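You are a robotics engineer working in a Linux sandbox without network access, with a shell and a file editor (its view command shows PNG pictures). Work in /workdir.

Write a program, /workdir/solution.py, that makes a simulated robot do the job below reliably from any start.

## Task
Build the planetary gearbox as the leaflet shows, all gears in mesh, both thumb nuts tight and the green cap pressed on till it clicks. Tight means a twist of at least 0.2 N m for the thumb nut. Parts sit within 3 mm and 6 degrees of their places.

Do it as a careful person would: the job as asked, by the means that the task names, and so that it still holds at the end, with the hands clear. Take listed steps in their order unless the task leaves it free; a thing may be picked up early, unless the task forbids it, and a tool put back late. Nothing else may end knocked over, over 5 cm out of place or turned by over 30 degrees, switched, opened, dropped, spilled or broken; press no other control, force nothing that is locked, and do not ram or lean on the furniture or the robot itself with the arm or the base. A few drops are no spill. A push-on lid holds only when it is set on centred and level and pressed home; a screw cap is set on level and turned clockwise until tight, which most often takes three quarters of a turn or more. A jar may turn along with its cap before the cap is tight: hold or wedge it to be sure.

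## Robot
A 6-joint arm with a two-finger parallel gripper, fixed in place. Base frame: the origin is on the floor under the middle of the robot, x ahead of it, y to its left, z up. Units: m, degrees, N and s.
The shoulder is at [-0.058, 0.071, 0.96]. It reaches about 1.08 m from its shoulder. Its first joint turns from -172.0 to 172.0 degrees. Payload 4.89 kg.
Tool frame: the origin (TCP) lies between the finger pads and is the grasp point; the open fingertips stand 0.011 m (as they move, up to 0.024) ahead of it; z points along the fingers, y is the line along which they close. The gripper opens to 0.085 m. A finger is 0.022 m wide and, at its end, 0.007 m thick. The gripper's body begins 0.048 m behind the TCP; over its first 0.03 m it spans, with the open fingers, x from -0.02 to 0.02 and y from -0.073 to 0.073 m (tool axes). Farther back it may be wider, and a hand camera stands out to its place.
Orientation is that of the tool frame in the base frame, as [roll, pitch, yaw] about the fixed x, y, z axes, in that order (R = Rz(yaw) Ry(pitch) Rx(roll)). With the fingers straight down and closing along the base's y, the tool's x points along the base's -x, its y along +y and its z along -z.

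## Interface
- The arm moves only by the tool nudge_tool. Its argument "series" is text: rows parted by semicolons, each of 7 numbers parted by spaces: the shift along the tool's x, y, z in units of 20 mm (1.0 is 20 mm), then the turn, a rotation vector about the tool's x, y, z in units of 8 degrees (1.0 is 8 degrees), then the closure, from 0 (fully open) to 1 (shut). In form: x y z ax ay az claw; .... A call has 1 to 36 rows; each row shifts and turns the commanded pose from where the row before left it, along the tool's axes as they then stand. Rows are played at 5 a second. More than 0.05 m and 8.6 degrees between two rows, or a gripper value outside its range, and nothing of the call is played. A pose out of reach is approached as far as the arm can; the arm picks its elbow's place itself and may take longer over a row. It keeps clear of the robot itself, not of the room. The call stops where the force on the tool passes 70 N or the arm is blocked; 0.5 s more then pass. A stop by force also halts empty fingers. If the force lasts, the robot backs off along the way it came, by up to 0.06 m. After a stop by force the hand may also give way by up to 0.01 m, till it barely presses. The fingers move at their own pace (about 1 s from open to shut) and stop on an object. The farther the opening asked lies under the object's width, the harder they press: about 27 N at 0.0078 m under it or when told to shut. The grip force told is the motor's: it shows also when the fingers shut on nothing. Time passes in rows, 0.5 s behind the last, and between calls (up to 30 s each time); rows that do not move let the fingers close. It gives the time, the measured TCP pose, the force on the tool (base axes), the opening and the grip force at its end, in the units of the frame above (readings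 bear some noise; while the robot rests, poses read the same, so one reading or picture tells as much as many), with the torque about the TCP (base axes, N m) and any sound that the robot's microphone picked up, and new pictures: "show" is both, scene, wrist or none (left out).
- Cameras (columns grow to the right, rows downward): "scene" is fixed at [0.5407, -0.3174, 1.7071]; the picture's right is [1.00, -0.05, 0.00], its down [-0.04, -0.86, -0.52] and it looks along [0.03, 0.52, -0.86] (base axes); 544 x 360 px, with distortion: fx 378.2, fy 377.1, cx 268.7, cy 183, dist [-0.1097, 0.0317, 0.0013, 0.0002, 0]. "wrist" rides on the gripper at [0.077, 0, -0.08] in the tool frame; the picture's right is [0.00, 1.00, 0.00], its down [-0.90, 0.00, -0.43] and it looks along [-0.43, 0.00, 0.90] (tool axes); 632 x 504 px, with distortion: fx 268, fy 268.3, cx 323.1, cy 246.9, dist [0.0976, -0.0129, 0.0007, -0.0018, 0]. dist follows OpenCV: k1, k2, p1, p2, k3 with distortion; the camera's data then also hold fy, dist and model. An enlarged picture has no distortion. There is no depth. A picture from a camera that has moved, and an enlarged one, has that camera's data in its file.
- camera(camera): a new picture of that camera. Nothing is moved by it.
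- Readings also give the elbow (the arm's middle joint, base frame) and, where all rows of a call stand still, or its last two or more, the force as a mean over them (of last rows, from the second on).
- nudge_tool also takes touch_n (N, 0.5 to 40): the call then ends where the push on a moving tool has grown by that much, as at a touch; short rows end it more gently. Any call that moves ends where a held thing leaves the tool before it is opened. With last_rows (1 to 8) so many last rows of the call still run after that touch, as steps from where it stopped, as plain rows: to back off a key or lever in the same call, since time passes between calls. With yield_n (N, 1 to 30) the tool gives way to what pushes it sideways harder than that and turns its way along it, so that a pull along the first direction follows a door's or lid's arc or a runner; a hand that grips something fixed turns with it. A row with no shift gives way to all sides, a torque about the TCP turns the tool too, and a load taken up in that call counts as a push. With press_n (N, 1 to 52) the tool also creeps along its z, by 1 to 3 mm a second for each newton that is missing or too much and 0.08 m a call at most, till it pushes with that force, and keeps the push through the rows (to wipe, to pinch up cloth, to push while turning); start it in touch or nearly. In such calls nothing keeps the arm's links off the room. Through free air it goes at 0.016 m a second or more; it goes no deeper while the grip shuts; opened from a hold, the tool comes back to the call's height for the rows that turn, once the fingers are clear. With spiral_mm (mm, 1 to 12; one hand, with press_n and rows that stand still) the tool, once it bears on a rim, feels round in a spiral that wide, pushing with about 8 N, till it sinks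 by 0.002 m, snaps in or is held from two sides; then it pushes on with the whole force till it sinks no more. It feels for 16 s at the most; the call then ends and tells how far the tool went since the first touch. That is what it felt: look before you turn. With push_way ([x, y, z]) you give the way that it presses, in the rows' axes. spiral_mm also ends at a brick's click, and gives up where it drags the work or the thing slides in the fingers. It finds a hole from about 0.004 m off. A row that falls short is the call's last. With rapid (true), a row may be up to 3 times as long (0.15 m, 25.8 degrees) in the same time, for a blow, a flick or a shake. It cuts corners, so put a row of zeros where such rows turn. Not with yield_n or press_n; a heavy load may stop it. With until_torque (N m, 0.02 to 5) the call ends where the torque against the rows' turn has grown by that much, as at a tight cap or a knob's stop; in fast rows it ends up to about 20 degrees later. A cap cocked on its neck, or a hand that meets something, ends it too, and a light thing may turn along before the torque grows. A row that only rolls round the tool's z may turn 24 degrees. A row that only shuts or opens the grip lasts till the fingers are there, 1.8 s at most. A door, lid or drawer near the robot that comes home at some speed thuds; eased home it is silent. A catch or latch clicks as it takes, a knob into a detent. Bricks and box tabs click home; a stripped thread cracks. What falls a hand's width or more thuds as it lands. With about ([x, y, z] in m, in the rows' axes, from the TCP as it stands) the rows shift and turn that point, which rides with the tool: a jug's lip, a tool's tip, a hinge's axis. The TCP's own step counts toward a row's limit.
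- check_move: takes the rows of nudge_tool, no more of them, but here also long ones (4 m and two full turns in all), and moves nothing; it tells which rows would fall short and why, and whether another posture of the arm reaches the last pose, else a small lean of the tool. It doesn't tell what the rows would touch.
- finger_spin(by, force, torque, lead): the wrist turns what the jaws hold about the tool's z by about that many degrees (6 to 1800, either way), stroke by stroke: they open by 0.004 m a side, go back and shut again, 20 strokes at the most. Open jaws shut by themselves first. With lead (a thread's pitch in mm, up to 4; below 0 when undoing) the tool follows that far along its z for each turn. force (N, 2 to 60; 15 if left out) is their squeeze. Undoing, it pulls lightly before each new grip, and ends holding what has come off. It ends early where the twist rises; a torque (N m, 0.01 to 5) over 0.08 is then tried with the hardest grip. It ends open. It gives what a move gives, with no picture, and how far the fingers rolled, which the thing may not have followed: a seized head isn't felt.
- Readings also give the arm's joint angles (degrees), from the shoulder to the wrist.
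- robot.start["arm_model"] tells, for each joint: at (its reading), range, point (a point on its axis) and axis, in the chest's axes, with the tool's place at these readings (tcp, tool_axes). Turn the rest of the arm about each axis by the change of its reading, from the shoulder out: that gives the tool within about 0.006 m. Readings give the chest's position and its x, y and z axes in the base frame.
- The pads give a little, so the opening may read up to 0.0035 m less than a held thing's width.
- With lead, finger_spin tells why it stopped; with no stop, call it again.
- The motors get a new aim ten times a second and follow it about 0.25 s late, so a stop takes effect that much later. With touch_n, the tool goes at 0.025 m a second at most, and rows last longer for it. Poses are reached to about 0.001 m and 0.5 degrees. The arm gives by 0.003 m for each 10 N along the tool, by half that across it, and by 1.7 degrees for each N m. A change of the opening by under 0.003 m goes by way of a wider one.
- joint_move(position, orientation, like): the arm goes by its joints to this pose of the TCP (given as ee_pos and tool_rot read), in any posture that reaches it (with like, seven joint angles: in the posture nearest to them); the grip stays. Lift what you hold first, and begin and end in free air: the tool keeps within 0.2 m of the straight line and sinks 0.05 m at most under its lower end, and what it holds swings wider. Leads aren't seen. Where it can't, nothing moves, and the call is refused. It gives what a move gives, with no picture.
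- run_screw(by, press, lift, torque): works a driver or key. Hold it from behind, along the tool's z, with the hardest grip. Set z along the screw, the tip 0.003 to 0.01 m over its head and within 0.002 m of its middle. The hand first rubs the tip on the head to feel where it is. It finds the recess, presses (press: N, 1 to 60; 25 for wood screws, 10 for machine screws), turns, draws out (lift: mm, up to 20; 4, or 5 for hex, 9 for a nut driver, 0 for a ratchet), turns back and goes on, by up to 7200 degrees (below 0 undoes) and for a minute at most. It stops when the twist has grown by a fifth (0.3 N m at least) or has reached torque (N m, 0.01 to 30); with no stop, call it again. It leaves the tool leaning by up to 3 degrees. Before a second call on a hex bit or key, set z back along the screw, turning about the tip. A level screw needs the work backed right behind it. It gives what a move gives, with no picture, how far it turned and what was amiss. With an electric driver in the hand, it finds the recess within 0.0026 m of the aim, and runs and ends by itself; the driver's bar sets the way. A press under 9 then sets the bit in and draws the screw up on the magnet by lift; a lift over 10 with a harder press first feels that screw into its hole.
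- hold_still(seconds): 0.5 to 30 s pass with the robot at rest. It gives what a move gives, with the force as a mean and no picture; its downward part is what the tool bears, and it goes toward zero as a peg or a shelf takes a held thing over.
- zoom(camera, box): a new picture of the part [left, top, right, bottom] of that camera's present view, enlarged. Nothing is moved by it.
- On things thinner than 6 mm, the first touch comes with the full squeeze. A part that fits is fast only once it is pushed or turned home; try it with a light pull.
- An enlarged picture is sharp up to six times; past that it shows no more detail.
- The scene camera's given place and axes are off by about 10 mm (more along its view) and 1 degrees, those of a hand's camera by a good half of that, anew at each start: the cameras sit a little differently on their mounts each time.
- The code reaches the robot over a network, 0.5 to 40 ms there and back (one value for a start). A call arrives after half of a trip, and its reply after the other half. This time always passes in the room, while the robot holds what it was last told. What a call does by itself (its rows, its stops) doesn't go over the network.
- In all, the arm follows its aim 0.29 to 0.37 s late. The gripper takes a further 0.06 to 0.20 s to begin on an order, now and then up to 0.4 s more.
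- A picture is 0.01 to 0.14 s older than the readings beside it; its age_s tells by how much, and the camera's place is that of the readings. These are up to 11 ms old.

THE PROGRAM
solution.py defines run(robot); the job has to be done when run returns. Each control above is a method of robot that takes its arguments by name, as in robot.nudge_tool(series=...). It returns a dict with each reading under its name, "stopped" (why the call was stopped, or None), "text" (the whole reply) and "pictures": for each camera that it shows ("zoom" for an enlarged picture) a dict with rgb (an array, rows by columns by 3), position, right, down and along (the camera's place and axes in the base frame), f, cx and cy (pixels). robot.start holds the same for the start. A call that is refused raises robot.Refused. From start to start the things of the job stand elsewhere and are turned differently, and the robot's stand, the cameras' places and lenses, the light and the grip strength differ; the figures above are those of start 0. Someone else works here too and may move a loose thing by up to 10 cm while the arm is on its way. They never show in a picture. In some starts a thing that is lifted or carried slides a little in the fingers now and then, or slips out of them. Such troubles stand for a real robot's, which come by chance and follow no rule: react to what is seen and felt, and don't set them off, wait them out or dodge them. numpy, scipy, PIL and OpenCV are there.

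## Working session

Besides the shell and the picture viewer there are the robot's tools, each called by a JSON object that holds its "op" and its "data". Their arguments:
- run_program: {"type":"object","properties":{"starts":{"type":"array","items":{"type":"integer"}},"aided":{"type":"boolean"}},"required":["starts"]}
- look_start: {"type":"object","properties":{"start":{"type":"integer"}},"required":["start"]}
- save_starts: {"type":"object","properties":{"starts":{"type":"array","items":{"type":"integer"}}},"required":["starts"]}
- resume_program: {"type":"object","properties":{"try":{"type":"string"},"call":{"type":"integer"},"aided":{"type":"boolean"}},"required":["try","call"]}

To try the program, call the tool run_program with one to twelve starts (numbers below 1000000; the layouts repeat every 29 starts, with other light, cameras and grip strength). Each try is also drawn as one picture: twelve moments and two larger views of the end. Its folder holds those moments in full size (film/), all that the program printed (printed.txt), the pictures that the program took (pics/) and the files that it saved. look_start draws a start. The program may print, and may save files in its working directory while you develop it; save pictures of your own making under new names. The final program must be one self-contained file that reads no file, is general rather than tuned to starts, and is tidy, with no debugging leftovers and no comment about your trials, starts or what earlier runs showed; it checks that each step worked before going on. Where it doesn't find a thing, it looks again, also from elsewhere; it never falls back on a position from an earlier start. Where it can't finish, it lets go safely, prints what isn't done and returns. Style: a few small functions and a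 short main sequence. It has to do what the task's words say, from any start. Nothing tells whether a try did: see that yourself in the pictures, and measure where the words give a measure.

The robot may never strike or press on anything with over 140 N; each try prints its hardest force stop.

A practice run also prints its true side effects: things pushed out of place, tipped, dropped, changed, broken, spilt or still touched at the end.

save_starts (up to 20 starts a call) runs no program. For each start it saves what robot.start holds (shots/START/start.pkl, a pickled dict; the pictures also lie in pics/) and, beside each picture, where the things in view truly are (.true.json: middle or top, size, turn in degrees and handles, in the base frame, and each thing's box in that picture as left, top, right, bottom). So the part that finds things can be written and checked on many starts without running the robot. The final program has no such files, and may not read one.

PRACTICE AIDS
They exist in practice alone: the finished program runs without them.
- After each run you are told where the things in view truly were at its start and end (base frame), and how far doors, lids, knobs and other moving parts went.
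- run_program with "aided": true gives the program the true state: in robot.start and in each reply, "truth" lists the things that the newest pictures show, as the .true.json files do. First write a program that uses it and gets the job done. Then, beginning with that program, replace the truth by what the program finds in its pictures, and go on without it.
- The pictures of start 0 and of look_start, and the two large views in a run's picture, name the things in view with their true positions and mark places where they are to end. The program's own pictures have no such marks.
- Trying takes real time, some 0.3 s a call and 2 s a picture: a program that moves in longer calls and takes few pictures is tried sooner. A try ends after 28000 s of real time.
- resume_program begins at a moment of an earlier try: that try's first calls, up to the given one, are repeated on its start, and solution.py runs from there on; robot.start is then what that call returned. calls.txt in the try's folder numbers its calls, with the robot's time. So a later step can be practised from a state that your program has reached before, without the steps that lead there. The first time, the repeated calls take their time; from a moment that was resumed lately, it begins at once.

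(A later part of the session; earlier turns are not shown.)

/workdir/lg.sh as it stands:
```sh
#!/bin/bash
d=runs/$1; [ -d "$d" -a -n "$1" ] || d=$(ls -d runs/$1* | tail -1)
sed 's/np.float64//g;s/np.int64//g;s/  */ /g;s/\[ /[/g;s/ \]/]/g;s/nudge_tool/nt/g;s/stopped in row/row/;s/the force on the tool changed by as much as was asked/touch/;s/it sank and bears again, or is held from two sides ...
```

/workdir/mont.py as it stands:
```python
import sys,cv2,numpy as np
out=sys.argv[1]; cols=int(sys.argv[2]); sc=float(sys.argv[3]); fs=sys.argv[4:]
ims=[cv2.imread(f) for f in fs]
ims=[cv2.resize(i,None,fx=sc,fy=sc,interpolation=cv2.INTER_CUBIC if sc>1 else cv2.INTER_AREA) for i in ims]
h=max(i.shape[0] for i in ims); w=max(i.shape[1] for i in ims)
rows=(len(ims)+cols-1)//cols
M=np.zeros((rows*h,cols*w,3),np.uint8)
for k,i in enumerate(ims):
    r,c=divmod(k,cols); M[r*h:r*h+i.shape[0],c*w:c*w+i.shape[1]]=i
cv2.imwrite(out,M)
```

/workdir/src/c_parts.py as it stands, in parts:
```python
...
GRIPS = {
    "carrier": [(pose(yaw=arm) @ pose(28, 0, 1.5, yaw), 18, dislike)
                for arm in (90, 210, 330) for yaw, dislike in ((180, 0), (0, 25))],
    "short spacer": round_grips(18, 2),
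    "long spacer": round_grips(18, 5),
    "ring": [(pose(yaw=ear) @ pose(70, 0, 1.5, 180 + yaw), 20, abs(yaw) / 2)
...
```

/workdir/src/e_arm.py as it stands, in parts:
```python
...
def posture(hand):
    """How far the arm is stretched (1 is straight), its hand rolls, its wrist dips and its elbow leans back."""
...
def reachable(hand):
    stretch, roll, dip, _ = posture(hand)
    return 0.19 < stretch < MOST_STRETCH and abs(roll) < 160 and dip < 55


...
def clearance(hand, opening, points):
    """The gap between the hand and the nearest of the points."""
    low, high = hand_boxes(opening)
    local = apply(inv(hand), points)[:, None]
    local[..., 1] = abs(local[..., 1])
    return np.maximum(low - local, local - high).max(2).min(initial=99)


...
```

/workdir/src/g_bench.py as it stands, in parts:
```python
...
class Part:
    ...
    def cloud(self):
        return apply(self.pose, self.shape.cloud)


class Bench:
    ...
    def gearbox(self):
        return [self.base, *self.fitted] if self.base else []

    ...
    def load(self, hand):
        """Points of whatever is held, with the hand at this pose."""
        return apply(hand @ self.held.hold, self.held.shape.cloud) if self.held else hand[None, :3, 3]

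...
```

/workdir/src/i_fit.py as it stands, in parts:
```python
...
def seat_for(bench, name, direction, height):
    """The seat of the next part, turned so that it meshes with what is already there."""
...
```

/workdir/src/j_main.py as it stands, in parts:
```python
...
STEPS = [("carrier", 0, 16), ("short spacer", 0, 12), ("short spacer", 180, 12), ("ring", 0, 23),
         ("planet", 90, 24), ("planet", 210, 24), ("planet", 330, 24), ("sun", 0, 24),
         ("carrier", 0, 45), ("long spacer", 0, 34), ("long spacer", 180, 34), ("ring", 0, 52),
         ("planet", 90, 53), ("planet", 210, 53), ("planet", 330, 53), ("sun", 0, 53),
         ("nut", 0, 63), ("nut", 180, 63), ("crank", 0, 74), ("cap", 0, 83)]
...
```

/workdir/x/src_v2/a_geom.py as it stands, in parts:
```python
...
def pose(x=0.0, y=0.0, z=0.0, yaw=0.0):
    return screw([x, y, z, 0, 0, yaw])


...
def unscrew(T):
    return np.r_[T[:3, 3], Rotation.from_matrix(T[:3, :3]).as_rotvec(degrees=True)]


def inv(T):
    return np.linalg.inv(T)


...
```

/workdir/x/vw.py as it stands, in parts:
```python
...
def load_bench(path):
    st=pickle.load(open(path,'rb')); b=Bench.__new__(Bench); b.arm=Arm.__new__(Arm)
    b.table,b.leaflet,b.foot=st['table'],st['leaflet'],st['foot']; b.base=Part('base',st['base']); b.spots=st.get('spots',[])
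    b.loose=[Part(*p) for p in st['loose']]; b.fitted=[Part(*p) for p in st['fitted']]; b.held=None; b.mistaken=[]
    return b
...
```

```bash
cd /workdir && ./lg.sh 027_start4 | cut -c1-200 | sed -n '1,12p;/=== step 10/,/=== step 11/p' | grep -v "patch.* 0\.[0-2][0-9]*$" | head -70; echo;  ./lg.sh 027_start17 | cut -c1-200 | sed -n '1,12p;/=== step 9/,/=== step 11/p' | grep -v "patch.* 0\.[0-2][0-9]*$" | head -90
```

```text
[43.4 c30] calibration [-2.72 -0.39 -9.87 0.28 -0.25 -0.27] [410.18 212.25 739.9 0. 0. 159.24] [0.71 0.67 0.72 0.68 0.76 0.63 0.7 0.76 0.66 0.71 0.72 0.65]
[107.3 c46] carrier 0.72[262 594 742] 0.68[905 144 741]
[107.3 c46] short spacer 0.91[407 36 742] 0.88[226 463 742]
[107.3 c46] long spacer 0.92[497 83 742] 0.81[679 -89 741] 0.69[250 309 741] 0.62[625 213 742] 0.62[405 41 742]
[107.3 c46] ring 0.82[358 488 744] 0.81[676 163 743]
[107.3 c46] planet 0.64[540 29 741] 0.63[108 345 741] 0.63[486 372 740] 0.61[653 -23 741] 0.60[579 352 741] 0.56[475 -20 741]
[107.3 c46] sun 0.58[209 416 741] 0.55[578 132 741]
[107.3 c46] nut 0.84[124 498 741] 0.82[777 -119 741]
[107.3 c46] crank 0.91[250 309 742]
[107.3 c46] cap 0.92[827 183 742]
[107.3 c46] spots 535 [[633.0, 54.0], [615.0, 59.0], [298.0, 389.0], [283.0, 377.0]]
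[113.9 c47] === step 0 ('carrier', 0, 16) real 283.56 cpu 45.53
[442.4 c243] === step 10 ('long spacer', 180, 34) real 720.65 cpu 74.7
[444.7 c245] examine long spacer [249.52 308.91 750.9] 0:0.00/-40
[448.2 c250] patch long spacer [391.73 461.75 751.08] 90.46 0.31
[448.2 c252] patch long spacer [481.87 181.73 780.87] 90.47 0.51
[448.2 c253] patch long spacer [453.63 197.4 793.05] 0.0 0.47
[448.2 c254] patch long spacer [331.17 295.68 750.91] 98.82 0.52
[448.2 c256] patch long spacer [249.61 255.69 750.91] 90.64 0.46
[448.2 c257] known long spacer 0.81[679 -89 741] 0.51[482 182 781] 0.52[331 296 751] 0.46[250 256 751]
[465.1 c259] examine long spacer [485.43 190. 780.9] 0:0.45/0 87:0.40/-8 94:0.34/-18 86:0.32/-22
[470.1 c261] twice 8:0.38 94:0.27 106:0.20 86:0.17 4:0.16 94:0.17
[470.1 c261] twice 9:0.39 7:0.27 19:0.16 32:0.16 24:0.14 19:0.25 20:0.25 16:0.27 10:0.33 90:0.21 91:0.26 92:0.25 93:0.24 95:0.24 86:0.23 69:0.23 81:0.23 95:0.26 111:0.28 111:0.21 111:0.18 110:0.18 94:
[479.3 c266] patch long spacer [682.26 -88.79 741.25] 0.0 0.86
[479.3 c269] patch long spacer [530.12 -129.54 750.97] 102.16 0.54
[479.3 c270] patch long spacer [470.37 196.54 790.89] 86.59 0.35
[479.3 c271] patch long spacer [348.17 174.59 760.91] 87.97 0.53
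[479.3 c272] patch long spacer [309.94 87.22 750.94] 94.65 0.3
[479.3 c272] known long spacer 0.52[331 296 751] 0.46[250 256 751] 0.86[682 -89 741] 0.54[530 -130 751] 0.53[348 175 761]
[492.8 c274] examine long spacer [344.96 166.19 755.9] 84:0.47/3 95:0.46/1 0:0.14/-46 0:0.12/-51
[495.8 c276] twice 68:0.31 108:0.24 9:0.11 20:0.13
[495.8 c276] twice 68:0.33 72:0.24 82:0.25 76:0.16 82:0.25 68:0.24 68:0.32 68:0.33 68:0.32 108:0.24 108:0.24 112:0.29 111:0.20 108:0.24 108:0.23 108:0.24 108:0.24 24:0.12 42:0.13 36:0.13 30:0.13 9:0.1
[504.9 c281] patch long spacer [629.2 480.27 741.97] 0.0 0.47
[504.9 c283] patch long spacer [682.42 -88.95 740.95] 0.0 0.86
[504.9 c284] patch long spacer [433.51 228.87 810.26] 85.46 0.42
[504.9 c286] patch long spacer [328.83 242.57 810.88] 91.32 0.6
[504.9 c287] patch long spacer [267.12 128.6 750.66] 95.03 0.38
[504.9 c288] patch long spacer [195.74 201.99 750.91] 99.53 0.6
[504.9 c288] known long spacer 0.52[331 296 751] 0.46[250 256 751] 0.54[530 -130 751] 0.86[682 -89 741] 0.38[267 129 751] 0.60[196 202 751]
[523.3 c290] examine long spacer [324.85 301.93 750.9] 89:0.53/13 0:0.08/-56
[525.9 c292] twice 89:0.30 2:0.07
[525.9 c292] twice 89:0.30 83:0.10 89:0.30 89:0.31 89:0.31 89:0.30 72:0.08 73:0.08 80:0.10 11:0.09 15:0.12 42:0.14 21:0.14 22:0.14 36:0.10 17:0.07 25:0.07
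[532.9 c296] patch long spacer [457.77 194.74 792.78] 0.0 0.49
[532.9 c299] patch long spacer [121.2 378.5 750.81] 87.46 0.54
[532.9 c300] patch long spacer [140.87 358.99 750.93] 87.45 0.55
[532.9 c301] patch long spacer [154.39 233.78 750.86] 92.23 0.52
[532.9 c302] known long spacer 0.46[250 256 751] 0.54[530 -130 751] 0.86[682 -89 741] 0.38[267 129 751] 0.60[196 202 751] 0.54[121 379 751] 0.55[141 359 751] 0.52[154 234 751]
[548.8 c304] examine long spacer [202.01 208.28 750.9] 94:0.55/16 0:0.13/-49
[551.2 c306] twice 94:0.25 10:0.11
[551.2 c306] twice 96:0.20 93:0.24 105:0.17 104:0.18 106:0.13 95:0.17 89:0.20 90:0.20 92:0.20 8:0.12 20:0.13 14:0.11 20:0.08 10:0.09 9:0.11 7:0.10 8:0.13
[556.7 c310] patch long spacer [463.67 190.55 810.95] 89.6 0.52
[556.7 c313] patch long spacer [163.15 143.2 751.] 89.91 0.59
[556.7 c313] known long spacer 0.46[250 256 751] 0.54[530 -130 751] 0.86[682 -89 741] 0.38[267 129 751] 0.54[121 379 751] 0.55[141 359 751] 0.52[154 234 751] 0.52[464 191 811] 0.59[163 143 751]
[571.5 c315] examine long spacer [459.92 182.37 780.9] 90:0.40/-9 0:0.33/-15 88:0.35/-17 90:0.35/-18
[576.6 c317] twice 91:0.23 9:0.24 81:0.25 83:0.19 88:0.26 88:0.36
[576.6 c317] twice 88:0.37 86:0.20 99:0.18 103:0.19 102:0.16 85:0.19 83:0.23 80:0.24 79:0.14 25:0.22 14:0.19 11:0.28 10:0.27 22:0.17 24:0.22 23:0.22 28:0.17 88:0.20 99:0.17 102:0.20 96:0.18 88:0.21 66
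[585.3 c322] patch long spacer [682.18 -88.6 741.19] 0.0 0.86
[585.3 c323] patch long spacer [528. -127.69 750.88] 101.56 0.54
[585.3 c324] patch long spacer [491.12 233.43 750.96] 86.05 0.33
[585.3 c325] patch long spacer [466.08 195.53 810.9] 86.37 0.36
[585.3 c326] patch long spacer [412.8 472.17 750.8] 85.83 0.38
[585.3 c327] patch long spacer [418.66 433.35 750.94] 89.0 0.33
[585.3 c329] patch long spacer [345.79 234.32 791.7] 0.0 0.4
[585.3 c331] patch long spacer [305.29 87.23 750.99] 93.92 0.34
[585.3 c331] known long spacer 0.46[250 256 751] 0.86[682 -89 741] 0.38[267 129 751] 0.54[121 379 751] 0.55[141 359 751] 0.52[154 234 751] 0.59[163 143 751] 0.54[528 -128 751]
[604.2 c333] examine long spacer [154.38 242.77 750.9] 93:0.39/-11 0:0.08/-57
[606.5 c335] twice 93:0.23 1:0.07
[606.5 c335] twice 93:0.23 92:0.23 98:0.17 99:0.18 95:0.15 84:0.07 82:0.08 84:0.09 84:0.10 18:0.05 21:0.14 11:0.08 12:0.08 25:0.10 27:0.13 16:0.06 19:0.06
[611.9 c344] patch long spacer [121.07 178.23 750.88] 89.92 0.44
[611.9 c344] known long spacer 0.46[250 256 751] 0.86[682 -89 741] 0.38[267 129 751] 0.54[121 379 751] 0.55[141 359 751] 0.59[163 143 751] 0.54[528 -128 751] 0.44[121 178 751]

[43.0 c30] calibration [-0.62 -0.16 11.51 -0.16 -0.2 0.22] [550.14 258.78 739.86 0. 0. 25.54] [0.78 0.75 0.75 0.69 0.81 0.77 0.75 0.77 0.65 0.76 0.75 0.7]
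[105.0 c46] carrier 0.85[816 32 744] 0.75[301 548 743]
[105.0 c46] short spacer 0.85[362 96 741] 0.83[505 98 741] 0.60[309 402 743]
[105.0 c46] long spacer 0.96[655 20 741] 0.88[485 -25 741] 0.61[552 258 742]
[105.0 c46] ring 0.88[369 438 744] 0.78[710 128 743]
[105.0 c46] planet 0.71[396 185 740] 0.70[702 7 741] 0.65[893 -72 741] 0.65[857 192 740] 0.63[285 179 741] 0.62[335 147 741]
[105.0 c46] sun 0.68[714 -192 741] 0.62[207 329 741]
[105.0 c46] nut 0.89[433 89 741] 0.86[730 -71 742]
[105.0 c46] crank 0.87[155 416 743]
[105.0 c46] cap 0.96[589 -67 742]
[105.0 c46] spots 537 [[567.0, 30.0], [567.0, 31.0], [587.0, 29.0], [305.0, 328.0]]
[110.5 c47] === step 0 ('carrier', 0, 16) real 246.46 cpu 42.87
[420.3 c224] === step 9 ('long spacer', 0, 34) real 673.3 cpu 67.55
[422.2 c226] examine long spacer [552.09 258.19 795.86] 86:0.56/18 94:0.56/18
[427.1 c228] twice 86:0.28 94:0.27
[427.1 c228] twice 86:0.28 86:0.17 97:0.24 95:0.23 86:0.36 86:0.20 73:0.18 70:0.16 78:0.15 98:0.17 106:0.19 110:0.16 106:0.14 95:0.21 91:0.22 91:0.23 84:0.22
[434.0 c234] patch long spacer [700.61 629.87 750.79] 91.58 0.47
[434.0 c235] patch long spacer [682.91 416.21 750.55] 92.14 0.47
[434.0 c236] patch long spacer [637.33 446.77 750.97] 90.99 0.45
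[434.0 c237] patch long spacer [611.77 304.61 760.86] 88.79 0.34
[434.0 c238] patch long spacer [655.25 19.53 742.43] 0.0 0.9
[434.0 c239] patch long spacer [555.08 231.76 821.31] 93.52 0.35
[434.0 c240] patch long spacer [506.85 287.96 810.92] 86.59 0.38
[434.0 c243] patch long spacer [476.19 171.41 760.84] 93.52 0.53
[434.0 c243] known long spacer 0.96[655 20 741] 0.94[485 -26 741] 0.38[507 288 811] 0.53[476 171 761]
[452.0 c245] examine long spacer [484.32 175.23 755.86] 83:0.51/11 97:0.36/-13 0:0.13/-49 0:0.12/-50
[455.0 c247] twice 70:0.36 111:0.31 13:0.12 12:0.15
[455.0 c247] twice 70:0.38 70:0.37 70:0.36 70:0.36 70:0.36 70:0.37 70:0.36 70:0.36 70:0.36 111:0.23 111:0.23 111:0.31 111:0.22 111:0.22 111:0.31 111:0.29 111:0.29 44:0.18 13:0.12 10:0.17 22:0.15 16:0.
[463.6 c252] patch long spacer [621.91 276.98 760.8] 90.49 0.47
[463.6 c253] patch long spacer [638.13 237.36 750.97] 87.29 0.42
[463.6 c254] patch long spacer [655.24 20.08 741.93] 0.0 0.89
[463.6 c257] patch long spacer [505.18 207.63 790.81] 91.07 0.38
[463.6 c258] patch long spacer [498.01 269.46 750.41] 83.11 0.63
[463.6 c260] patch long spacer [317.86 90.16 750.83] 87.06 0.36
[463.6 c260] known long spacer 0.96[655 20 741] 0.94[485 -26 741] 0.38[507 288 811] 0.47[622 277 761] 0.42[638 237 751] 0.63[498 269 750]
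[481.7 c262] examine long spacer [506.81 267.89 785.86] 89:0.51/10 89:0.51/9 90:0.51/9 91:0.50/8
[487.0 c264] twice 96:0.20 89:0.30 90:0.33 89:0.26 90:0.30 2:0.20
[487.0 c264] twice 87:0.48 90:0.17 102:0.20 111:0.15 102:0.11 91:0.21 90:0.22 75:0.18 75:0.20 88:0.26 109:0.18 115:0.13 98:0.17 88:0.22 84:0.18 87:0.21 84:0.34 87:0.19 91:0.22 98:0.29 102:0.26 93:0.26
[495.5 c270] patch long spacer [698.64 398.58 750.94] 90.89 0.53
[495.5 c271] patch long spacer [631.17 261.03 761.03] 91.63 0.35
[495.5 c273] patch long spacer [559.7 327.51 761.06] 88.94 0.53
[495.5 c275] patch long spacer [655.35 19.82 742.17] 0.0 0.89
[495.5 c280] patch long spacer [484.56 230.23 782.59] 0.0 0.46
[495.5 c281] patch long spacer [362.59 485.23 750.49] 92.28 0.3
[495.5 c282] patch long spacer [485.41 -25.52 739.62] 0.0 0.85
[495.5 c283] patch long spacer [330.81 398.6 750.84] 91.02 0.41
[495.5 c283] known long spacer 0.96[655 20 741] 0.94[485 -26 741] 0.38[507 288 811] 0.47[622 277 761] 0.42[638 237 751] 0.53[560 328 761] 0.41[331 399 751]
[515.0 c285] examine long spacer [555.82 335.63 755.86] 88:0.12/-45 0:0.11/-50 0:0.09/-53
[519.0 c290] patch long spacer [603.04 290.69 792.48] 0.0 0.44
[519.0 c291] patch long spacer [579.62 299.96 820.83] 90.51 0.35
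[519.0 c295] patch long spacer [513.85 255.4 790.39] 89.78 0.42
[519.0 c297] patch long spacer [487.52 235.09 792.49] 0.0 0.46
[519.0 c298] patch long spacer [479.24 208.46 760.87] 83.32 0.52
[519.0 c299] known long spacer 0.96[655 20 741] 0.94[485 -26 741] 0.38[507 288 811] 0.47[622 277 761] 0.42[638 237 751] 0.41[331 399 751] 0.42[514 255 790] 0.52[479 208 761]
[547.5 c301] examine long spacer [471.17 204.61 765.86] 83:0.41/-7 83:0.39/-10 0:0.08/-56 0:0.06/-59
[551.2 c303] twice 83:0.23 73:0.28 18:0.11 11:0.10
[551.2 c303] twice 70:0.36 86:0.18 87:0.18 85:0.17 83:0.23 83:0.21 87:0.18 62:0.10 83:0.17 79:0.20 88:0.19 83:0.26 79:0.30 74:0.27 73:0.27 57:0.10 63:0.12 30:0.12 24:0.11 9:0.08 13:0.06 29:0.14 41:0.1
[559.8 c308] patch long spacer [626.92 278.21 750.89] 88.4 0.49
[559.8 c309] patch long spacer [621.87 276.65 760.9] 90.05 0.43
[559.8 c310] patch long spacer [619.38 228.25 750.87] 82.72 0.47
[559.8 c311] patch long spacer [655.68 19.63 741.84] 0.0 0.88
[559.8 c312] patch long spacer [606.61 223.52 760.82] 82.26 0.51
[559.8 c313] patch long spacer [552.59 200.99 780.98] 85.31 0.43
[559.8 c317] patch long spacer [492.16 238.53 790.79] 91.16 0.42
[559.8 c318] patch long spacer [506.06 262.59 811.11] 94.87 0.47
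[559.8 c319] patch long spacer [490.76 178.27 760.98] 84.6 0.56
[559.8 c321] patch long spacer [308.04 100.62 750.84] 88.61 0.32
[559.8 c321] known long spacer 0.96[655 20 741] 0.94[485 -26 741] 0.38[507 288 811] 0.42[638 237 751] 0.41[331 399 751] 0.49[627 278 751] 0.51[607 224 761] 0.43[553 201 781] 0.42[492 239 791] 0.47[506
[584.8 c323] examine long spacer [610.56 215.52 765.86] 91:0.53/14 89:0.53/13 89:0.36/-11 89:0.36/-12
[588.5 c325] twice 90:0.30 90:0.30 91:0.25 90:0.21 5:0.14 6:0.18
[588.5 c325] twice 90:0.28 93:0.06 108:0.10 108:0.11 107:0.10 89:0.27 89:0.22 87:0.20 88:0.22 90:0.23 95:0.25 95:0.26 95:0.26 93:0.26 68:0.07 66:0.07 74:0.06 75:0.07 94:0.25 95:0.27 95:0.27 90:0.23 66
[598.1 c331] patch long spacer [750.59 424.6 750.89] 90.7 0.57
[598.1 c334] patch long spacer [701. 547.47 751.8] 91.84 0.4
[598.1 c336] patch long spacer [652.61 447.23 751.28] 90.46 0.38
[598.1 c337] patch long spacer [644.65 240.28 750.95] 88.42 0.51
[598.1 c338] patch long spacer [610.76 332.85 760.9] 84.51 0.34
[598.1 c339] patch long spacer [617.65 280.06 801.67] 89.09 0.42
[598.1 c340] patch long spacer [655.01 19.7 742.28] 0.0 0.93
[598.1 c342] patch long spacer [545.82 282.82 791.06] 89.43 0.41
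[598.1 c344] patch long spacer [559.02 201.59 821.46] 91.64 0.6
[598.1 c348] known long spacer 0.96[655 20 741] 0.38[507 288 811] 0.41[331 399 751] 0.49[627 278 751] 0.42[492 239 791] 0.47[506 263 811] 0.95[486 -25 741] 0.51[645 240 751] 0.41[546 283 791] 0.60[559
[618.0 c350] examine long spacer [555.11 209.69 785.86] 89:0.60/17 89:0.46/2 89:0.44/-2 91:0.41/-5
[623.0 c352] twice 73:0.49 85:0.20 90:0.36 91:0.32 81:0.21 90:0.27
[623.0 c352] twice 90:0.37 78:0.36 104:0.28 103:0.37 93:0.22 82:0.24 72:0.48 72:0.52 72:0.51 88:0.22 90:0.26 94:0.24 90:0.31 89:0.27 70:0.46 68:0.45 68:0.45 89:0.31 90:0.29 106:0.23 90:0.37 75:0.24 72
[632.0 c356] patch long spacer [702.83 530.2 741.43] 0.0 0.34
[632.0 c358] patch long spacer [644.35 219.47 750.95] 93.61 0.42
[632.0 c359] patch long spacer [637.85 256.52 750.87] 85.43 0.55
[632.0 c360] patch long spacer [654.64 19.24 742.36] 0.0 0.92
[632.0 c363] patch long spacer [489.45 238.23 780.88] 86.1 0.45
[632.0 c364] patch long spacer [467.37 271.07 760.87] 90.65 0.64
```

View /workdir/runs/027_start14/film.png

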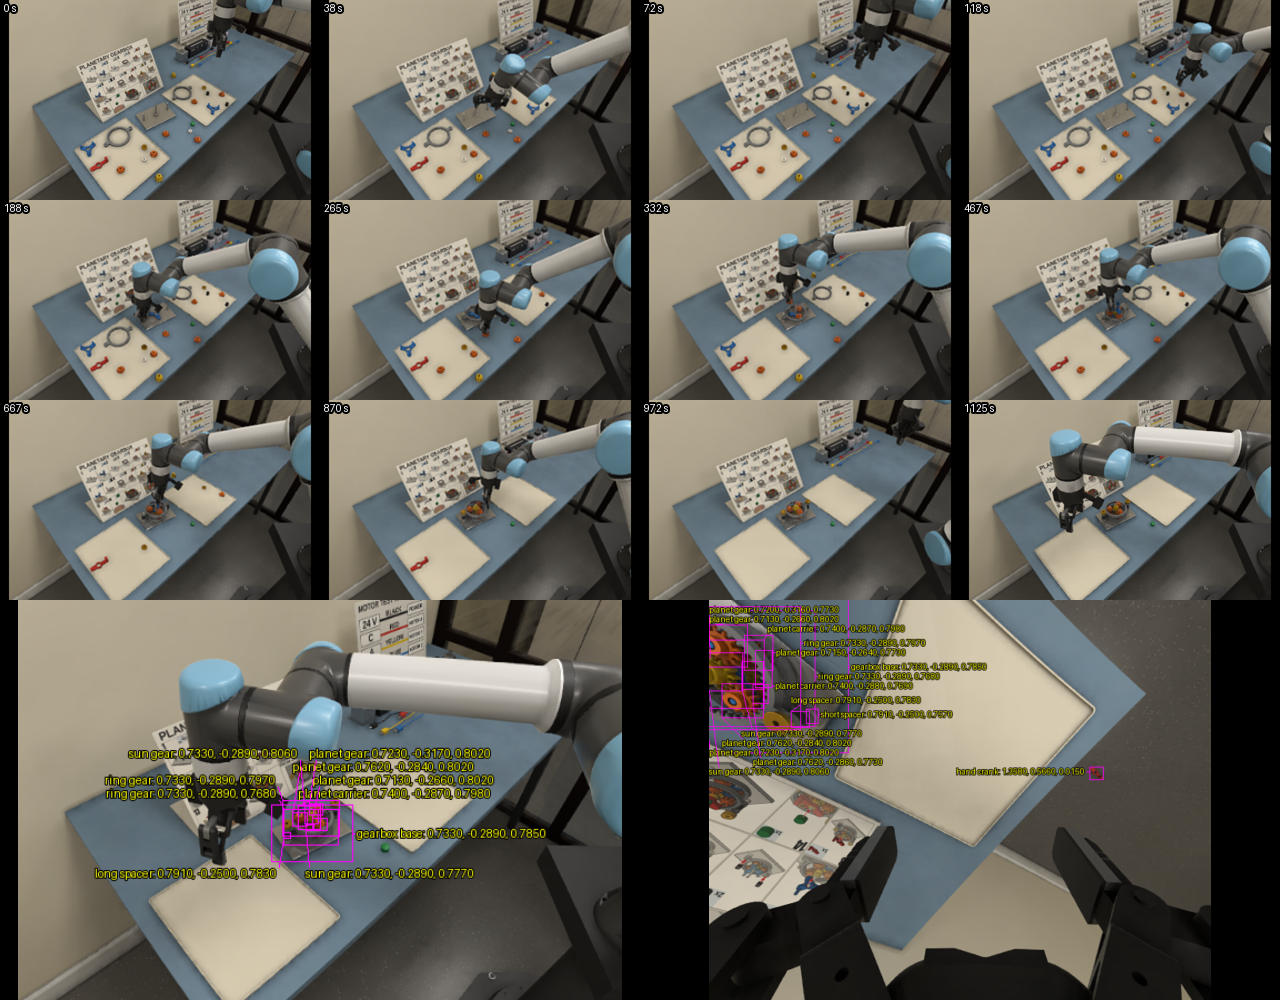

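```bash
cd /workdir && ./lg.sh 027_start18 | cut -c1-200 | grep -B6 -A26 "held thing left the tool None\|held thing left the tool th" | head -60; cat x/holds.py; python3 x/stats.py 027 | cut -c1-170 | grep -v "start3 .*planet53\|patch" | head -90
```

```text
[654.8 c367] seen sun [-0.13 -0.19 -0.57 -0.01 0.11 -0.19] 0.82
[656.6 c368] === step 16 ('nut', 0, 63) real 1059.08 cpu 91.56
[659.1 c370] examine nut [432.4 80.3 749.23] 0:0.80/69 175:0.60/37 31:0.51/15 90:0.28/-41
[659.1 c370] grips 14 [14. 11. 19. 12. 18. 13. 14. 20. 16. 23. 21. 18. 27. 20.]
[663.7 c372] second look [0.08 -0.08 -0.42 0. 0. 0.79] 0.71 grip [0. 0. 4.5 0. 0. 135.] tilt 0.0 z -0.2
[668.6 c375] gripped 24.7 25.5 [-0.8, -0.3, 0.0] err [0.84 0.48 0.57 0.1 -0.2 -0.19]
[668.6 c376] ! nt row 9: the held thing left the tool None [-0.2, -0.3, -0.1]
[671.1 c376] TROUBLE row 9: the held thing left the tool; the commanded pose is now the measured one
[671.1 c376] LOST nut [450.86 106.5 843.63]
[673.0 c378] examine nut [450.84 106.53 749.23] 0:0.00/-91
[677.8 c381] patch nut [610.9 184.82 782.13] 0.0 0.0
[677.8 c382] patch nut [418.16 163.73 754.12] 85.02 0.5
[677.8 c382] known nut 0.81[672 -55 742] 0.50[418 164 754]
[699.2 c384] examine nut [671.93 -54.72 749.23] 0:0.79/68 177:0.55/28 38:0.50/11 90:0.32/-31
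[699.2 c384] grips 14 [14. 10. 24. 16. 35. 28. 28. 38. 19. 30. 16. 21. 19. 32.]
[703.6 c386] second look [-0.04 0.01 0.51 0. 0. -0.13] 0.7 grip [0. 0. 4.5 0. 0. 135.] tilt 0.0 z 4.33
[708.4 c389] gripped 24.8 25.3 [-0.6, 0.0, -0.5] err [0.06 -0.28 0.35 -0.1 0. -0.18]
[715.2 c391] hold [-0.01 -0.15 0.] [-0. -0. 10.09] 0.86 23.8
[715.2 c392] base there 0.67
[719.4 c394] entry err [-0. -0.36 0.03 0.1 -0. 0.07] [-0.4, 0.0, -0.8] roll 128.54
[719.4 c395] ! nt row 5: touch None [-0.4, -0.2, 0.2]
[720.9 c395] lowered [0.06 -0.45 5.53 0.1 -0. 0.07] [-0.4, -0.2, 0.2] 23.8
[726.6 c396] started [-0.29 -0.22 -0.5 -0.24 -0.17 167.9] [-0.8, -1.0, 3.6] [0.02, -0.02, 0.02]
[737.7 c401] stroke -153.47 [0.18 -0.01 -0.73] 25.0 13.9 [0.2, 0.3, -0.7] [-0.05, 0.02, 0.01]
[747.4 c403] stroke -153.61 [0.26 -0.08 -0.53] 25.2 14.8 [0.2, -0.5, -3.0] [0.0, -0.06, 0.0]
[755.5 c405] stroke -153.34 [-0.34 -0.55 0.37] 25.4 18.4 [-0.6, 0.1, 0.1] [-0.04, -0.01, 0.02]
[763.5 c407] stroke -153.49 [0.37 0.38 0.37] 26.2 18.2 [0.2, -1.0, -0.5] [0.02, 0.01, 0.04]
[771.5 c409] stroke -153.5 [-0.48 -0.26 0.37] 26.0 18.9 [0.9, -2.0, -0.2] [0.02, 0.0, 0.02]
[775.4 c411] ! nt row 13: the torque grew by the amount asked None [-1.1, 0.9, 0.9]
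[778.6 c411] stroke -66.59 [-0.36 0.05 0.37] 24.3 12.7 [-1.1, 0.9, 0.9] [0.02, 0.01, -0.1]
[778.6 c412] ! finger_spin the twist at the wrist rose to the torque asked for None [0.2, 0.2, -0.1]
[792.3 c412] spin 7.0 the twist at the wrist rose to the torque asked for
[795.0 c415] base [-0.32 -0.09 0. 0. 0. 0.23] 0.8
import sys,re,glob,collections,numpy as np
np.set_printoptions(precision=2,suppress=True,linewidth=200)
num=lambda s:[float(x) for x in re.findall(r'-?\d+\.?\d*',s)]
D=collections.defaultdict(list)
for f in sorted(sum([glob.glob(f'/workdir/runs/{a}*/log.txt') for a in sys.argv[1:]],[])):
    for l in open(f):
        if not l.startswith('['): continue
        head,b=l.split(']',1); b=b.strip()
        if b.startswith('=== step'): m=re.search(r"\('([a-z ]+)'",b); step=m and m[1]
        if b.startswith('hold'): D[step].append(num(b)[:8])
for k,v in D.items():
    v=np.array(v); lev=v[:,0]-v[:,2]*77/100
    print(k,len(v)); print('  x  ',v[:,0][:16]); print('  z  ',v[:,2][:16]); print('  lev',lev[:16]); print('  y  ',v[:,1][:16]); print('  tilt',np.hypot(v[:,3],v[:,4])[:16].round(1))Traceback (most recent call last):
  File "/workdir/x/stats.py", line 12, in <module>
    s=float(re.search(r' 0:([\d.]+)',b)[1])
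            ~~~~~~~~~~~~~~~~~~~~~~~~~~~^^^
TypeError: 'NoneType' object is not subscriptable
```

```bash
cd /workdir && ./lg.sh 027_start18 | cut -c1-200 | sed -n '/=== step 17/,/lowered/p'; sed -i "s/s=float(re.search(r' 0:(\[\\\\d.\]+)',b)\[1\])/s=float(re.search(r' \\\\d+:([\\\\d.]+)',b)[1])/" x/stats.py; python3 x/stats.py 027 | cut -c1-150 | grep -v "start3 .*planet53\|patch\|start\(4\|17\) .*long spacer\|set down\|known" | head -90
```

```text
[796.5 c417] === step 17 ('nut', 180, 63) real 1387.21 cpu 116.42
[800.0 c419] examine nut [425.1 165.1 749.23] 88:0.55/25 42:0.29/-38 0:0.23/-46 179:0.20/-68
[803.8 c421] twice 87:0.47 44:0.26 3:0.22 170:0.21
[803.8 c421] twice 86:0.47 86:0.47 88:0.49 88:0.53 88:0.50 87:0.49 86:0.47 77:0.36 75:0.29 48:0.24 62:0.30 76:0.33 72:0.28 45:0.19 45:0.18 23:0.18 30:0.22 11:0.23 16:0.22 13:0.20 17:0.21 26:0.20 31:0.
[803.8 c421] grips 44 [322. 352. 355. 371. 345. 372. 377. 364. 376. 390. 366. 392. 398. 344.]
[816.4 c423] second look [1.44 0.15 0.32 -0.73 0.25 -0.87] 0.59 grip [1.25 0.34 7.25 83.33 10.97 -144.33] tilt 29.52 z 9.81
[821.8 c426] gripped 24.4 24.9 [0.2, -1.1, 1.4] err [0.43 -0.25 0.34 0.05 -0.11 -0.09]
[821.8 c426] TROUBLE the nut has to be taken hold of anew
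[826.8 c428] ! nt row 12: touch None [0.5, -0.8, 0.4]
[829.8 c428] set down [767.59 -71.83 749.6 -47.93 7.02 156.77] short 3.0 tilt 25.89
[835.1 c432] examine nut [766.31 -71.81 749.23] 0:0.78/65 177:0.56/29 36:0.46/2 89:0.32/-32
[835.1 c432] grips 19 [13. 17. 13. 27. 15. 24. 25. 17. 31. 18. 24. 20. 25. 21.]
[838.4 c434] second look [-0.1 -0.03 1.45 0. 0. 0.06] 0.73 grip [0. 0. 4.5 0. 0. 135.] tilt 0.0 z 4.49
[843.2 c437] gripped 24.7 24.6 [0.4, -0.4, 0.4] err [0.42 -0.81 -0.22 -0.1 -0. 0.06]
[849.2 c439] hold [-0.27 -0.19 0.] [0.01 -0. -2.01] 0.83 24.7
[849.2 c440] base there 0.44
[853.3 c442] entry err [0.58 0. -0. 0.1 -0.2 -0.19] [0.2, 1.2, 0.2] roll 122.63
[853.3 c443] ! nt row 3: touch None [-0.3, -0.2, -2.1]
[854.5 c443] lowered [-0.28 0.56 6.5 0.2 -0.2 -0.19] [-0.3, -0.2, -2.1] 24.0
carrier16        exam 0.66/0.75  2nd 0.55/0.71  hold 0.65/0.69  there 0.55/0.67  base 0.68/0.77  seen 0.74/0.77
short spacer12   exam 0.80/0.94  2nd 0.82/0.95  hold 0.86/0.91  there 0.43/0.60  base 0.53/0.76  seen 0.88/0.96
ring23           exam 0.80/0.83  2nd 0.03/0.76  hold 0.85/0.91  there 0.48/0.69  base 0.66/0.72  seen 0.27/0.84  carr 0.71/0.75
planet24         exam 0.74/0.84  2nd 0.02/0.84  hold 0.78/0.85  there 0.37/0.63  base 0.54/0.70  seen 0.79/0.84  carr 0.59/0.70
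sun24            exam 0.75/0.81  2nd 0.85/0.86  hold 0.79/0.85  there 0.36/0.64  base 0.64/0.72  carr 0.77/0.81
carrier45        exam 0.62/0.70  2nd 0.01/0.72  hold 0.66/0.72  there 0.41/0.64  base 0.66/0.72  seen 0.74/0.77
long spacer34    exam 0.36/0.58  2nd 0.75/0.88  hold 0.90/0.94  there 0.40/0.59  base 0.57/0.74  seen 0.77/0.82
ring52           exam 0.79/0.84  2nd 0.64/0.76  hold 0.85/0.90  there 0.49/0.65  base 0.74/0.76  seen 0.75/0.82  carr 0.70/0.72
planet53         exam 0.74/0.81  2nd 0.76/0.82  hold 0.79/0.85  there 0.48/0.65  base 0.65/0.75  seen 0.81/0.86  carr 0.51/0.70
sun53            exam 0.77/0.80  2nd 0.78/0.86  hold 0.80/0.85  there 0.60/0.72  base 0.67/0.77  carr 0.77/0.85
nut63            exam 0.55/0.78  2nd 0.59/0.73  hold 0.76/0.81  there 0.22/0.53  base 0.56/0.77  carr 0.68/0.77
crank74          exam 0.64/0.81  2nd 0.68/0.73  hold 0.62/0.68  there 0.55/0.70  base 0.67/0.76  seen 0.72/0.74
cap83            exam 0.82/0.93  2nd 0.79/0.86  hold 0.85/0.89  there 0.55/0.73  base 0.82/0.86  carr 0.92/0.94
start0 c108 ring23 TROUBLE the ring is no longer where it was
start0 c257 long spacer34 seen long spacer [ 0.67 1.65 -2.17 2.22 0.39 4.95] 0.82
start0 c290 ring52 pressed [ 0.28 -0.5 -2.07 0. 0.2 -0.71] [-1.4, -4.9, 8.0] [-0.12, 0.02, 0.13] 20.0
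start0 c332 planet53 lowered [-0.13 -0.38 1.54 -0.2 0.1 -0.12] [0.8, 0.2, 1.0] 16.9
start0 c333 planet53 pressed [ 0.24 0.05 -1.66 -0.2 0.2 -0.02] [0.9, 0.6, 2.1] [0.05, 0.03, -0.03] 16.9
start0 c347 planet53 TROUBLE the planet has to be taken hold of anew
start0 c369 planet53 seen planet [-0.44 0.52 -0.7 -0.01 -0.03 -4.32] 0.85
start0 c495 nut63 seen nut [ 0.96 -0.97 -2.26 0.03 1.56 22.16] 0.81
start1 c115 ring23 pressed [ 0.16 0.02 18.96 -0. -0.39 -1.45] [0.7, 0.0, -0.4] [-0.03, -0.01, 0.15] 20.1
start1 c119 ring23 seen ring [-0.37 -0.02 1.59 -0.34 -9.59 1.65] 0.35
start10 c102 short spacer12 base [ 0.56 1.24 0. 0. 0. -0.37] 0.76
start10 c117 ring23 pressed [-0.29 0.28 21.23 -0.42 0.62 -0.33] [0.6, -1.1, 0.0] [-0.03, -0.05, -0.03] 20.3
start10 c121 ring23 seen ring [ -0.87 2.74 1.53 -10.25 -4.76 -3.15] 0.27
start10 c144 planet24 lowered [-1.14 -0.16 8.08 -0.1 -0.1 -0.25] [0.4, -1.6, -0.5] 16.4
start10 c145 planet24 pressed [-0.67 0.96 -0.72 0.3 0.2 0.15] [-2.0, -2.1, 1.4] [-0.06, 0.03, -0.01] 16.7
start10 c150 planet24 seen planet [ 0.83 -0.48 -0.91 -0.07 0.02 -4.95] 0.86
start10 c264 long spacer34 pressed [ 0.56 0.1 28.72 0.2 -0.3 0.06] [-0.5, -0.3, 0.1] [0.0, 0.03, 0.03] 18.0
start10 c352 planet53 seen carrier [-0. 1.03 2.29 1.43 -0.05 0.31] 0.51
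start10 c406 nut63 seen nut [ 0.77 -0.48 -2.51 2.35 -1.5 -4.41] 0.72
start10 c442 nut63 seen nut [ 1.48 0.15 -2.37 -0.72 -1.86 22.86] 0.74
start10 c469 cap83 TROUBLE the cap has to be taken hold of anew
start14 c113 ring23 hold [-0.7 1.34 -4.9 ] [ 0.03 -3.82 0.85] 0.85 19.9
start14 c214 carrier45 TROUBLE the carrier has to be taken hold of anew
start14 c224 carrier45 TROUBLE the carrier is no longer where it was
start14 c304 ring52 seen ring [-0.26 0.53 0.23 -0.36 -0.75 4.05] 0.78
start14 c466 crank74 ! nudge_tool stopped in row 8: the held thing left the tool thud, thud [-1.5, -2.7, 0.0]
start14 c466 crank74 TROUBLE stopped in row 8: the held thing left the tool; the commanded pose is now the measured one
start14 c466 crank74 LOST crank [908.08 -65.43 843.89]
start14 c518 crank74 FAILED Traceback (most recent call last):
start16 c117 ring23 pressed [ 0.31 0.47 20.82 -0.19 -0.7 1.26] [-0.1, 0.2, 0.6] [-0.02, 0.03, 0.22] 20.1
start16 c121 ring23 seen ring [-0.72 -0.17 2.74 -0.09 -9.21 -1.35] 0.34
start16 c404 nut63 seen nut [ 0.75 -1.28 -1.53 -1.7 -3.64 18.34] 0.68
start16 c439 nut63 seen nut [ 0.85 -0.23 -0.77 0.79 -3.26 25.91] 0.74
start16 c453 crank74 lowered [-0.13 -0.16 6.02 -0.1 -0.1 0.14] [-1.2, -1.4, 4.9] 18.1
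start16 c454 crank74 pressed [-0.14 -0.23 -1.18 -0. -0.3 -0.16] [-1.8, -1.7, 2.7] [-0.02, 0.05, 0.03] 18.1
start17 c708 ring52 pressed [ 0.34 -0.43 -4.45 -2.9 -0.1 -0.11] [0.3, -1.6, 2.6] [-0.06, 0.01, 0.01] 13.5
start18 c117 ring23 pressed [-0.9 1.08 16.13 -0.23 -0.69 -2.43] [-1.1, -0.3, 0.5] [-0.09, -0.04, 0.12] 20.0
start18 c121 ring23 seen ring [ 0.44 0.43 -3.01 0.85 6.03 1.96] 0.38
start18 c190 planet24 seen carrier [-0.8 0.54 -2.72 -0.21 0.2 0.3 ] 0.74
start18 c247 long spacer34 seen long spacer [ 0.61 -1.56 -1.89 -1.25 -1.61 5. ] 0.8
start18 c376 nut63 ! nudge_tool stopped in row 9: the held thing left the tool None [-0.2, -0.3, -0.1]
start18 c376 nut63 TROUBLE stopped in row 9: the held thing left the tool; the commanded pose is now the measured one
start18 c376 nut63 LOST nut [450.86 106.5 843.63]
start18 c426 nut63 TROUBLE the nut has to be taken hold of anew
start18 c464 nut63 seen nut [ 0.84 -0.71 -2.47 1.28 1.69 16.72] 0.74
start19 c55 carrier16 TROUBLE the fingers did not get hold of the carrier
start19 c63 carrier16 TROUBLE the fingers did not get hold of the carrier
start19 c133 ring23 pressed [-0.45 0.66 20.51 -0.5 -0.6 0.23] [1.0, -1.2, 0.2] [-0.02, 0.04, -0.08] 19.8
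start19 c137 ring23 seen ring [ 0.1 0.72 2.21 0.25 7.61 -0.1 ] 0.39
start19 c180 planet24 lowered [-1.18 0.12 17. 0.2 -0.1 0.06] [0.9, -0.6, 0.4] 16.6
start19 c181 planet24 hold [ 1.38 -0. 0.08] [ 1.27 4.56 -0.04] 0.87 16.6
start19 c252 carrier45 TROUBLE the carrier has to be taken hold of anew
start3 c98 short spacer12 pressed [ 0.53 0.96 50.22 -0.2 -0.3 -0.03] [-0.4, -0.3, 0.5] [0.01, -0.02, 0.02] 18.0
start4 c748 nut63 seen nut [-0.22 1.02 -2.41 -0.1 2.6 23.14] 0.74
start7 c186 planet24 TROUBLE the planet is no longer where it was
start7 c226 sun24 lowered [-2.09 0.12 20.2 0.2 -0. -0.02] [-1.0, 0.0, -0.6] 16.2
start7 c243 sun24 lowered [-3.54 -0.08 34.65 -0.29 0.1 -0.1 ] [0.3, -1.2, -0.1] 16.2
start7 c271 carrier45 TROUBLE the carrier has to be taken hold of anew
start7 c516 crank74 lowered [-0.09 -0.02 7.26 -0.1 0.1 0.13] [0.3, 0.4, 0.6] 18.0
start7 c517 crank74 pressed [ 0.14 0.62 -0.84 -0.1 -0.3 -0.27] [-2.0, -1.4, 4.3] [-0.09, 0.02, -0.02] 18.0
```

```bash
cd /workdir && cat > x/t4.py <<'EOF'
exec(open('/workdir/x/vw.py').read())
for run,k in [('027_start3',14),('027_start0',14),('027_start0',13)]:
    b=load_bench(f'runs/{run}/state{k}.pkl')
    seat=seat_for(b,*STEPS[k]); hold=inv(GRIPS['planet'][0][0])
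    print(run,'foot in base',unscrew(inv(b.base.pose)@b.foot),'seat',unscrew(inv(b.base.pose)@seat.pose))
    for yaw in np.arange(0,360,15):
        hand=seat.pose@pose(yaw=yaw)@inv(hold)
        print(yaw,reachable(hand),round(posture(hand).roll),'leaf',round(min(clearance(pose(z=z)@hand,24.4,b.leaflet) for z in (2,20,40,80)),1),
           [(p.name,round(c,1)) for p in b.gearbox() if (c:=min(clearance(pose(z=z)@hand,24.4,p.cloud()) for z in (2,20,40,80)))<4])
EOF
python3 x/t4.py | sed 's/np.float64//g' | head -52; ./lg.sh 027_start19 | cut -c1-200 | sed -n '/=== step 0/,/=== step 1/p'; ./lg.sh 027_start7 | cut -c1-200 | sed -n '/=== step 7/,/=== step 8/p'
```

```text
027_start3 foot in base [  -7.01 -176.78    0.     -3.14  -44.83  166.3 ] seat [ -15.14  -25.9    53.     -0.     -0.   -104.4 ]
0 False -163 leaf 83.1 []
15 True -148 leaf 83.1 []
30 True -133 leaf 75.2 []
45 True -118 leaf 76.0 [('base', (0.3))]
60 True -103 leaf 83.1 [('base', (-0.9))]
75 True -88 leaf 87.8 [('base', (-0.1))]
90 True -73 leaf 98.2 [('base', (-1.2))]
105 True -58 leaf 95.8 [('base', (1.2))]
120 True -43 leaf 86.9 []
135 True -28 leaf 85.8 []
150 True -13 leaf 88.1 []
165 True 2 leaf 97.9 []
180 True 17 leaf 99.0 []
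195 True 32 leaf 99.0 []
210 True 47 leaf 97.8 []
225 True 62 leaf 89.0 [('base', (0.3))]
240 True 77 leaf 87.6 [('base', (-0.9))]
255 True 92 leaf 87.8 [('base', (-0.1))]
270 True 107 leaf 98.2 [('base', (-1.2))]
285 True 122 leaf 95.8 [('base', (1.2))]
300 True 137 leaf 86.9 []
315 True 152 leaf 83.1 []
330 False 167 leaf 75.2 []
345 False -178 leaf 74.3 []
027_start0 foot in base [  21.91 -210.54    0.     -5.58  -42.48  159.9 ] seat [  -8.63  -28.73   53.     -0.     -0.   -131.57]
0 False 175 leaf 82.8 []
15 False -170 leaf 91.0 []
30 True -155 leaf 97.4 []
45 True -140 leaf 86.9 []
60 True -125 leaf 84.5 []
75 True -110 leaf 91.8 []
90 True -95 leaf 98.0 [('base', (0.1))]
105 True -80 leaf 99.0 [('base', (-0.5))]
120 True -65 leaf 99.0 [('base', (-0.1))]
135 True -50 leaf 98.2 [('base', (-1.5))]
150 True -35 leaf 96.1 [('base', (2.5))]
165 True -20 leaf 96.8 []
180 True -5 leaf 99.0 []
195 True 10 leaf 99.0 []
210 True 25 leaf 99.0 []
225 True 40 leaf 99.0 []
240 True 55 leaf 99.0 []
255 True 70 leaf 96.7 []
270 True 85 leaf 98.0 [('base', (0.1))]
285 True 100 leaf 99.0 [('base', (-0.5))]
300 True 115 leaf 99.0 [('base', (-0.1))]
315 True 130 leaf 98.2 [('base', (-1.5))]
330 True 145 leaf 94.2 [('base', (2.5))]
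345 False 160 leaf 89.0 []
027_start0 foot in base [  21.7  -210.1     0.     -5.6   -42.46  159.84] seat [-20.06  22.31  53.     0.     0.   111.07]
0 True 62 leaf 99.0 []
[110.8 c47] === step 0 ('carrier', 0, 16) real 277.78 cpu 45.11
[114.2 c49] examine carrier [489.11 550.93 756.26] 0:0.75/184 89:0.17/-150
[114.2 c49] grips 42 [44. 43. 51. 51. 68. 56. 60. 52. 80. 60. 72. 61. 61. 68.]
[120.8 c51] second look [-0.08 -0.14 0.24 0. 0. 0.02] 0.71 grip [0. 28. 1.5 -0. -0. -90.] tilt 0.0 z 4.51
[121.8 c53] ! nt row 13: touch None [-0.1, -1.4, 1.2]
[125.0 c53] gripped 27.9 0.0 [-0.1, -1.4, 1.2] err [-1.05 0.88 3.28 0.1 0.4 0.15]
[127.5 c55] TROUBLE the fingers did not get hold of the carrier
[130.9 c57] examine carrier [488.98 550.91 756.26] 0:0.75/184 91:0.21/-118
[130.9 c57] grips 23 [44. 51. 68. 56. 79. 60. 62. 68. 46. 94. 73. 53. 104. 87.]
[135.6 c59] second look [0.02 0.17 0.18 0. 0. 0.13] 0.72 grip [24.25 -14. 1.5 0. 0. 150.] tilt 0.0 z 4.34
[136.6 c61] ! nt row 13: touch None [-0.6, 0.5, 0.9]
[139.7 c61] gripped 27.9 0.0 [-0.6, 0.5, 0.9] err [0.1 0.43 3.55 -0.1 0.1 -0.03]
[142.2 c63] TROUBLE the fingers did not get hold of the carrier
[145.2 c65] examine carrier [488.87 551.33 756.26] 0:0.74/181 91:0.15/-126
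[145.2 c65] grips 4 [45. 52. 58. 58.]
[148.7 c67] second look [-0.06 0.03 0.28 0. 0. -0.04] 0.75 grip [-24.25 -14. 1.5 -0. -0. -150.] tilt 0.0 z 4.41
[154.5 c70] gripped 18.1 35.4 [-0.6, 0.2, -0.4] err [-0.58 0.27 -0.12 -0.2 0.1 0.04]
[158.6 c72] hold [-0.31 -0.05 -0.27] [0.09 -0.05 -0.15] 0.7 18.1
[158.6 c73] base there 0.59
[163.8 c75] entry err [0.12 -0.22 0.05 0. 0. -0.07] [-0.1, 0.4, 0.7] roll -20.26
[166.3 c76] lowered [-0.36 -0.83 0.74 0. 0. -0.07] [-0.3, 0.0, 0.4] 18.1
[170.7 c80] base [0.38 -0.37 0. 0. 0. 0.16] 0.68
[170.7 c81] seen carrier [-0.42 -0.02 0. -0.21 0.43 -0.33] 0.79
[172.0 c82] === step 1 ('short spacer', 0, 12) real 364.26 cpu 51.81
[388.5 c213] === step 7 ('sun', 0, 24) real 686.76 cpu 101.07
[392.8 c215] examine sun [983.22 36. 756.32] 0:0.81/249 179:0.25/-117 111:0.21/-148 112:0.21/-150
[392.8 c215] grips 1 [14.]
[396.1 c217] second look [-0.23 -0.16 0.28 0. 0. -0.02] 0.86 grip [0.32 -0.18 22.52 -7.85 2.1 149.82] tilt 6.0 z 0.89
[400.9 c220] gripped 16.2 25.8 [0.8, -0.1, 0.5] err [-0.23 -0.08 0.29 0.23 0.1 -0.25]
[405.7 c222] hold [-0.2 -0.05 -0.8] [-0.06 0.59 -0.21] 0.85 16.2
[405.7 c223] base there 0.64
[408.5 c225] entry err [0.17 -0.49 -0.17 0.2 -0. -0.02] [0.8, -0.9, 0.5] roll -7.82
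[408.5 c226] ! nt row 18: touch None [-1.0, 0.0, -0.6]
[412.6 c226] lowered [-2.09 0.12 20.2 0.2 -0. -0.02] [-1.0, 0.0, -0.6] 16.2
[412.6 c227] hold [0.2 0.07 0.13] [-0.08 0.62 0.02] 0.84 16.2
[414.2 c229] drawing 10.9 0.84 0.71 [-2.6, 2.3, -2.3]
[415.5 c231] drawing 23.8 0.48 0.74 [0.0, 1.1, 0.7]
[416.8 c233] drawing 35.8 0.54 0.74 [-1.2, -2.7, -1.1]
[418.1 c235] drawing 48.3 0.6 0.78 [0.1, 0.0, -0.1]
[419.4 c237] drawing 59.9 0.41 0.74 [0.7, 0.3, 0.3]
[421.4 c239] hold [0.12 0.09 -0.08] [0.04 0.7 0.] 0.85 16.2
[421.4 c240] base there 0.61
[424.4 c242] entry err [0.1 0.21 0.54 -0.29 0.1 -0.1] [-0.4, -0.2, 0.0] roll -7.84
[424.4 c243] ! nt row 15: touch None [0.3, -1.2, -0.1]
[427.8 c243] lowered [-3.54 -0.08 34.65 -0.29 0.1 -0.1] [0.3, -1.2, -0.1] 16.2
[427.8 c244] hold [0.1 0.08 0.01] [-0.01 0.56 0.01] 0.86 16.2
[429.4 c246] drawing 10.8 0.72 0.75 [0.6, 0.0, 0.0]
[430.7 c248] drawing 21.99 0.6 0.75 [-3.2, -1.6, -1.3]
[431.9 c250] drawing 34.3 0.69 0.76 [0.1, -0.5, 0.9]
[433.2 c252] drawing 45.0 0.54 0.77 [0.0, 0.1, -0.5]
[435.2 c254] hold [0.21 0.07 0.01] [0.1 0.75 -0.01] 0.85 16.2
[435.2 c255] base there 0.58
[438.2 c257] entry err [-0.22 0.21 -0.32 0.2 -0. -0.01] [-0.1, -0.5, 0.4] roll -7.84
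[444.9 c258] lowered [0.1 0.15 0.21 0.2 -0.2 -0.] [-3.2, -0.1, 1.5] 16.2
[449.2 c262] base [0.02 0.14 0. 0. 0. 0.04] 0.74
[449.2 c263] seen sun [-0.17 -0.23 -0.52 -0.01 -0.05 -0.] 0.81
[450.7 c264] === step 8 ('carrier', 0, 45) real 795.85 cpu 107.85
```

```bash
cd /workdir && python3 mont.py v/m.png 2 0.8 runs/027_start19/o0049* runs/027_start18/o0421*; python3 - <<'EOF'
import pickle,numpy as np
st=pickle.load(open('/workdir/runs/027_start3/state14.pkl','rb'))
for n,T,s in st['loose']: print(n,T[:3,3].round(),round(s,2))
EOF
```

```text
planet [924. 157. 741.] 0.56
cap [603. -65. 742.] 0.91
sun [212. 317. 742.] 0.61
nut [597. 132. 741.] 0.8
nut [480. 169. 741.] 0.79
crank [204. 558. 742.] 0.81
long spacer [594. 295. 821.] 0.39
long spacer [580. 314. 781.] 0.39
long spacer [335. 131. 751.] 0.44
long spacer [525. 336. 791.] 0.45
long spacer [533. 275. 791.] 0.47
long spacer [481. 266. 751.] 0.47
```

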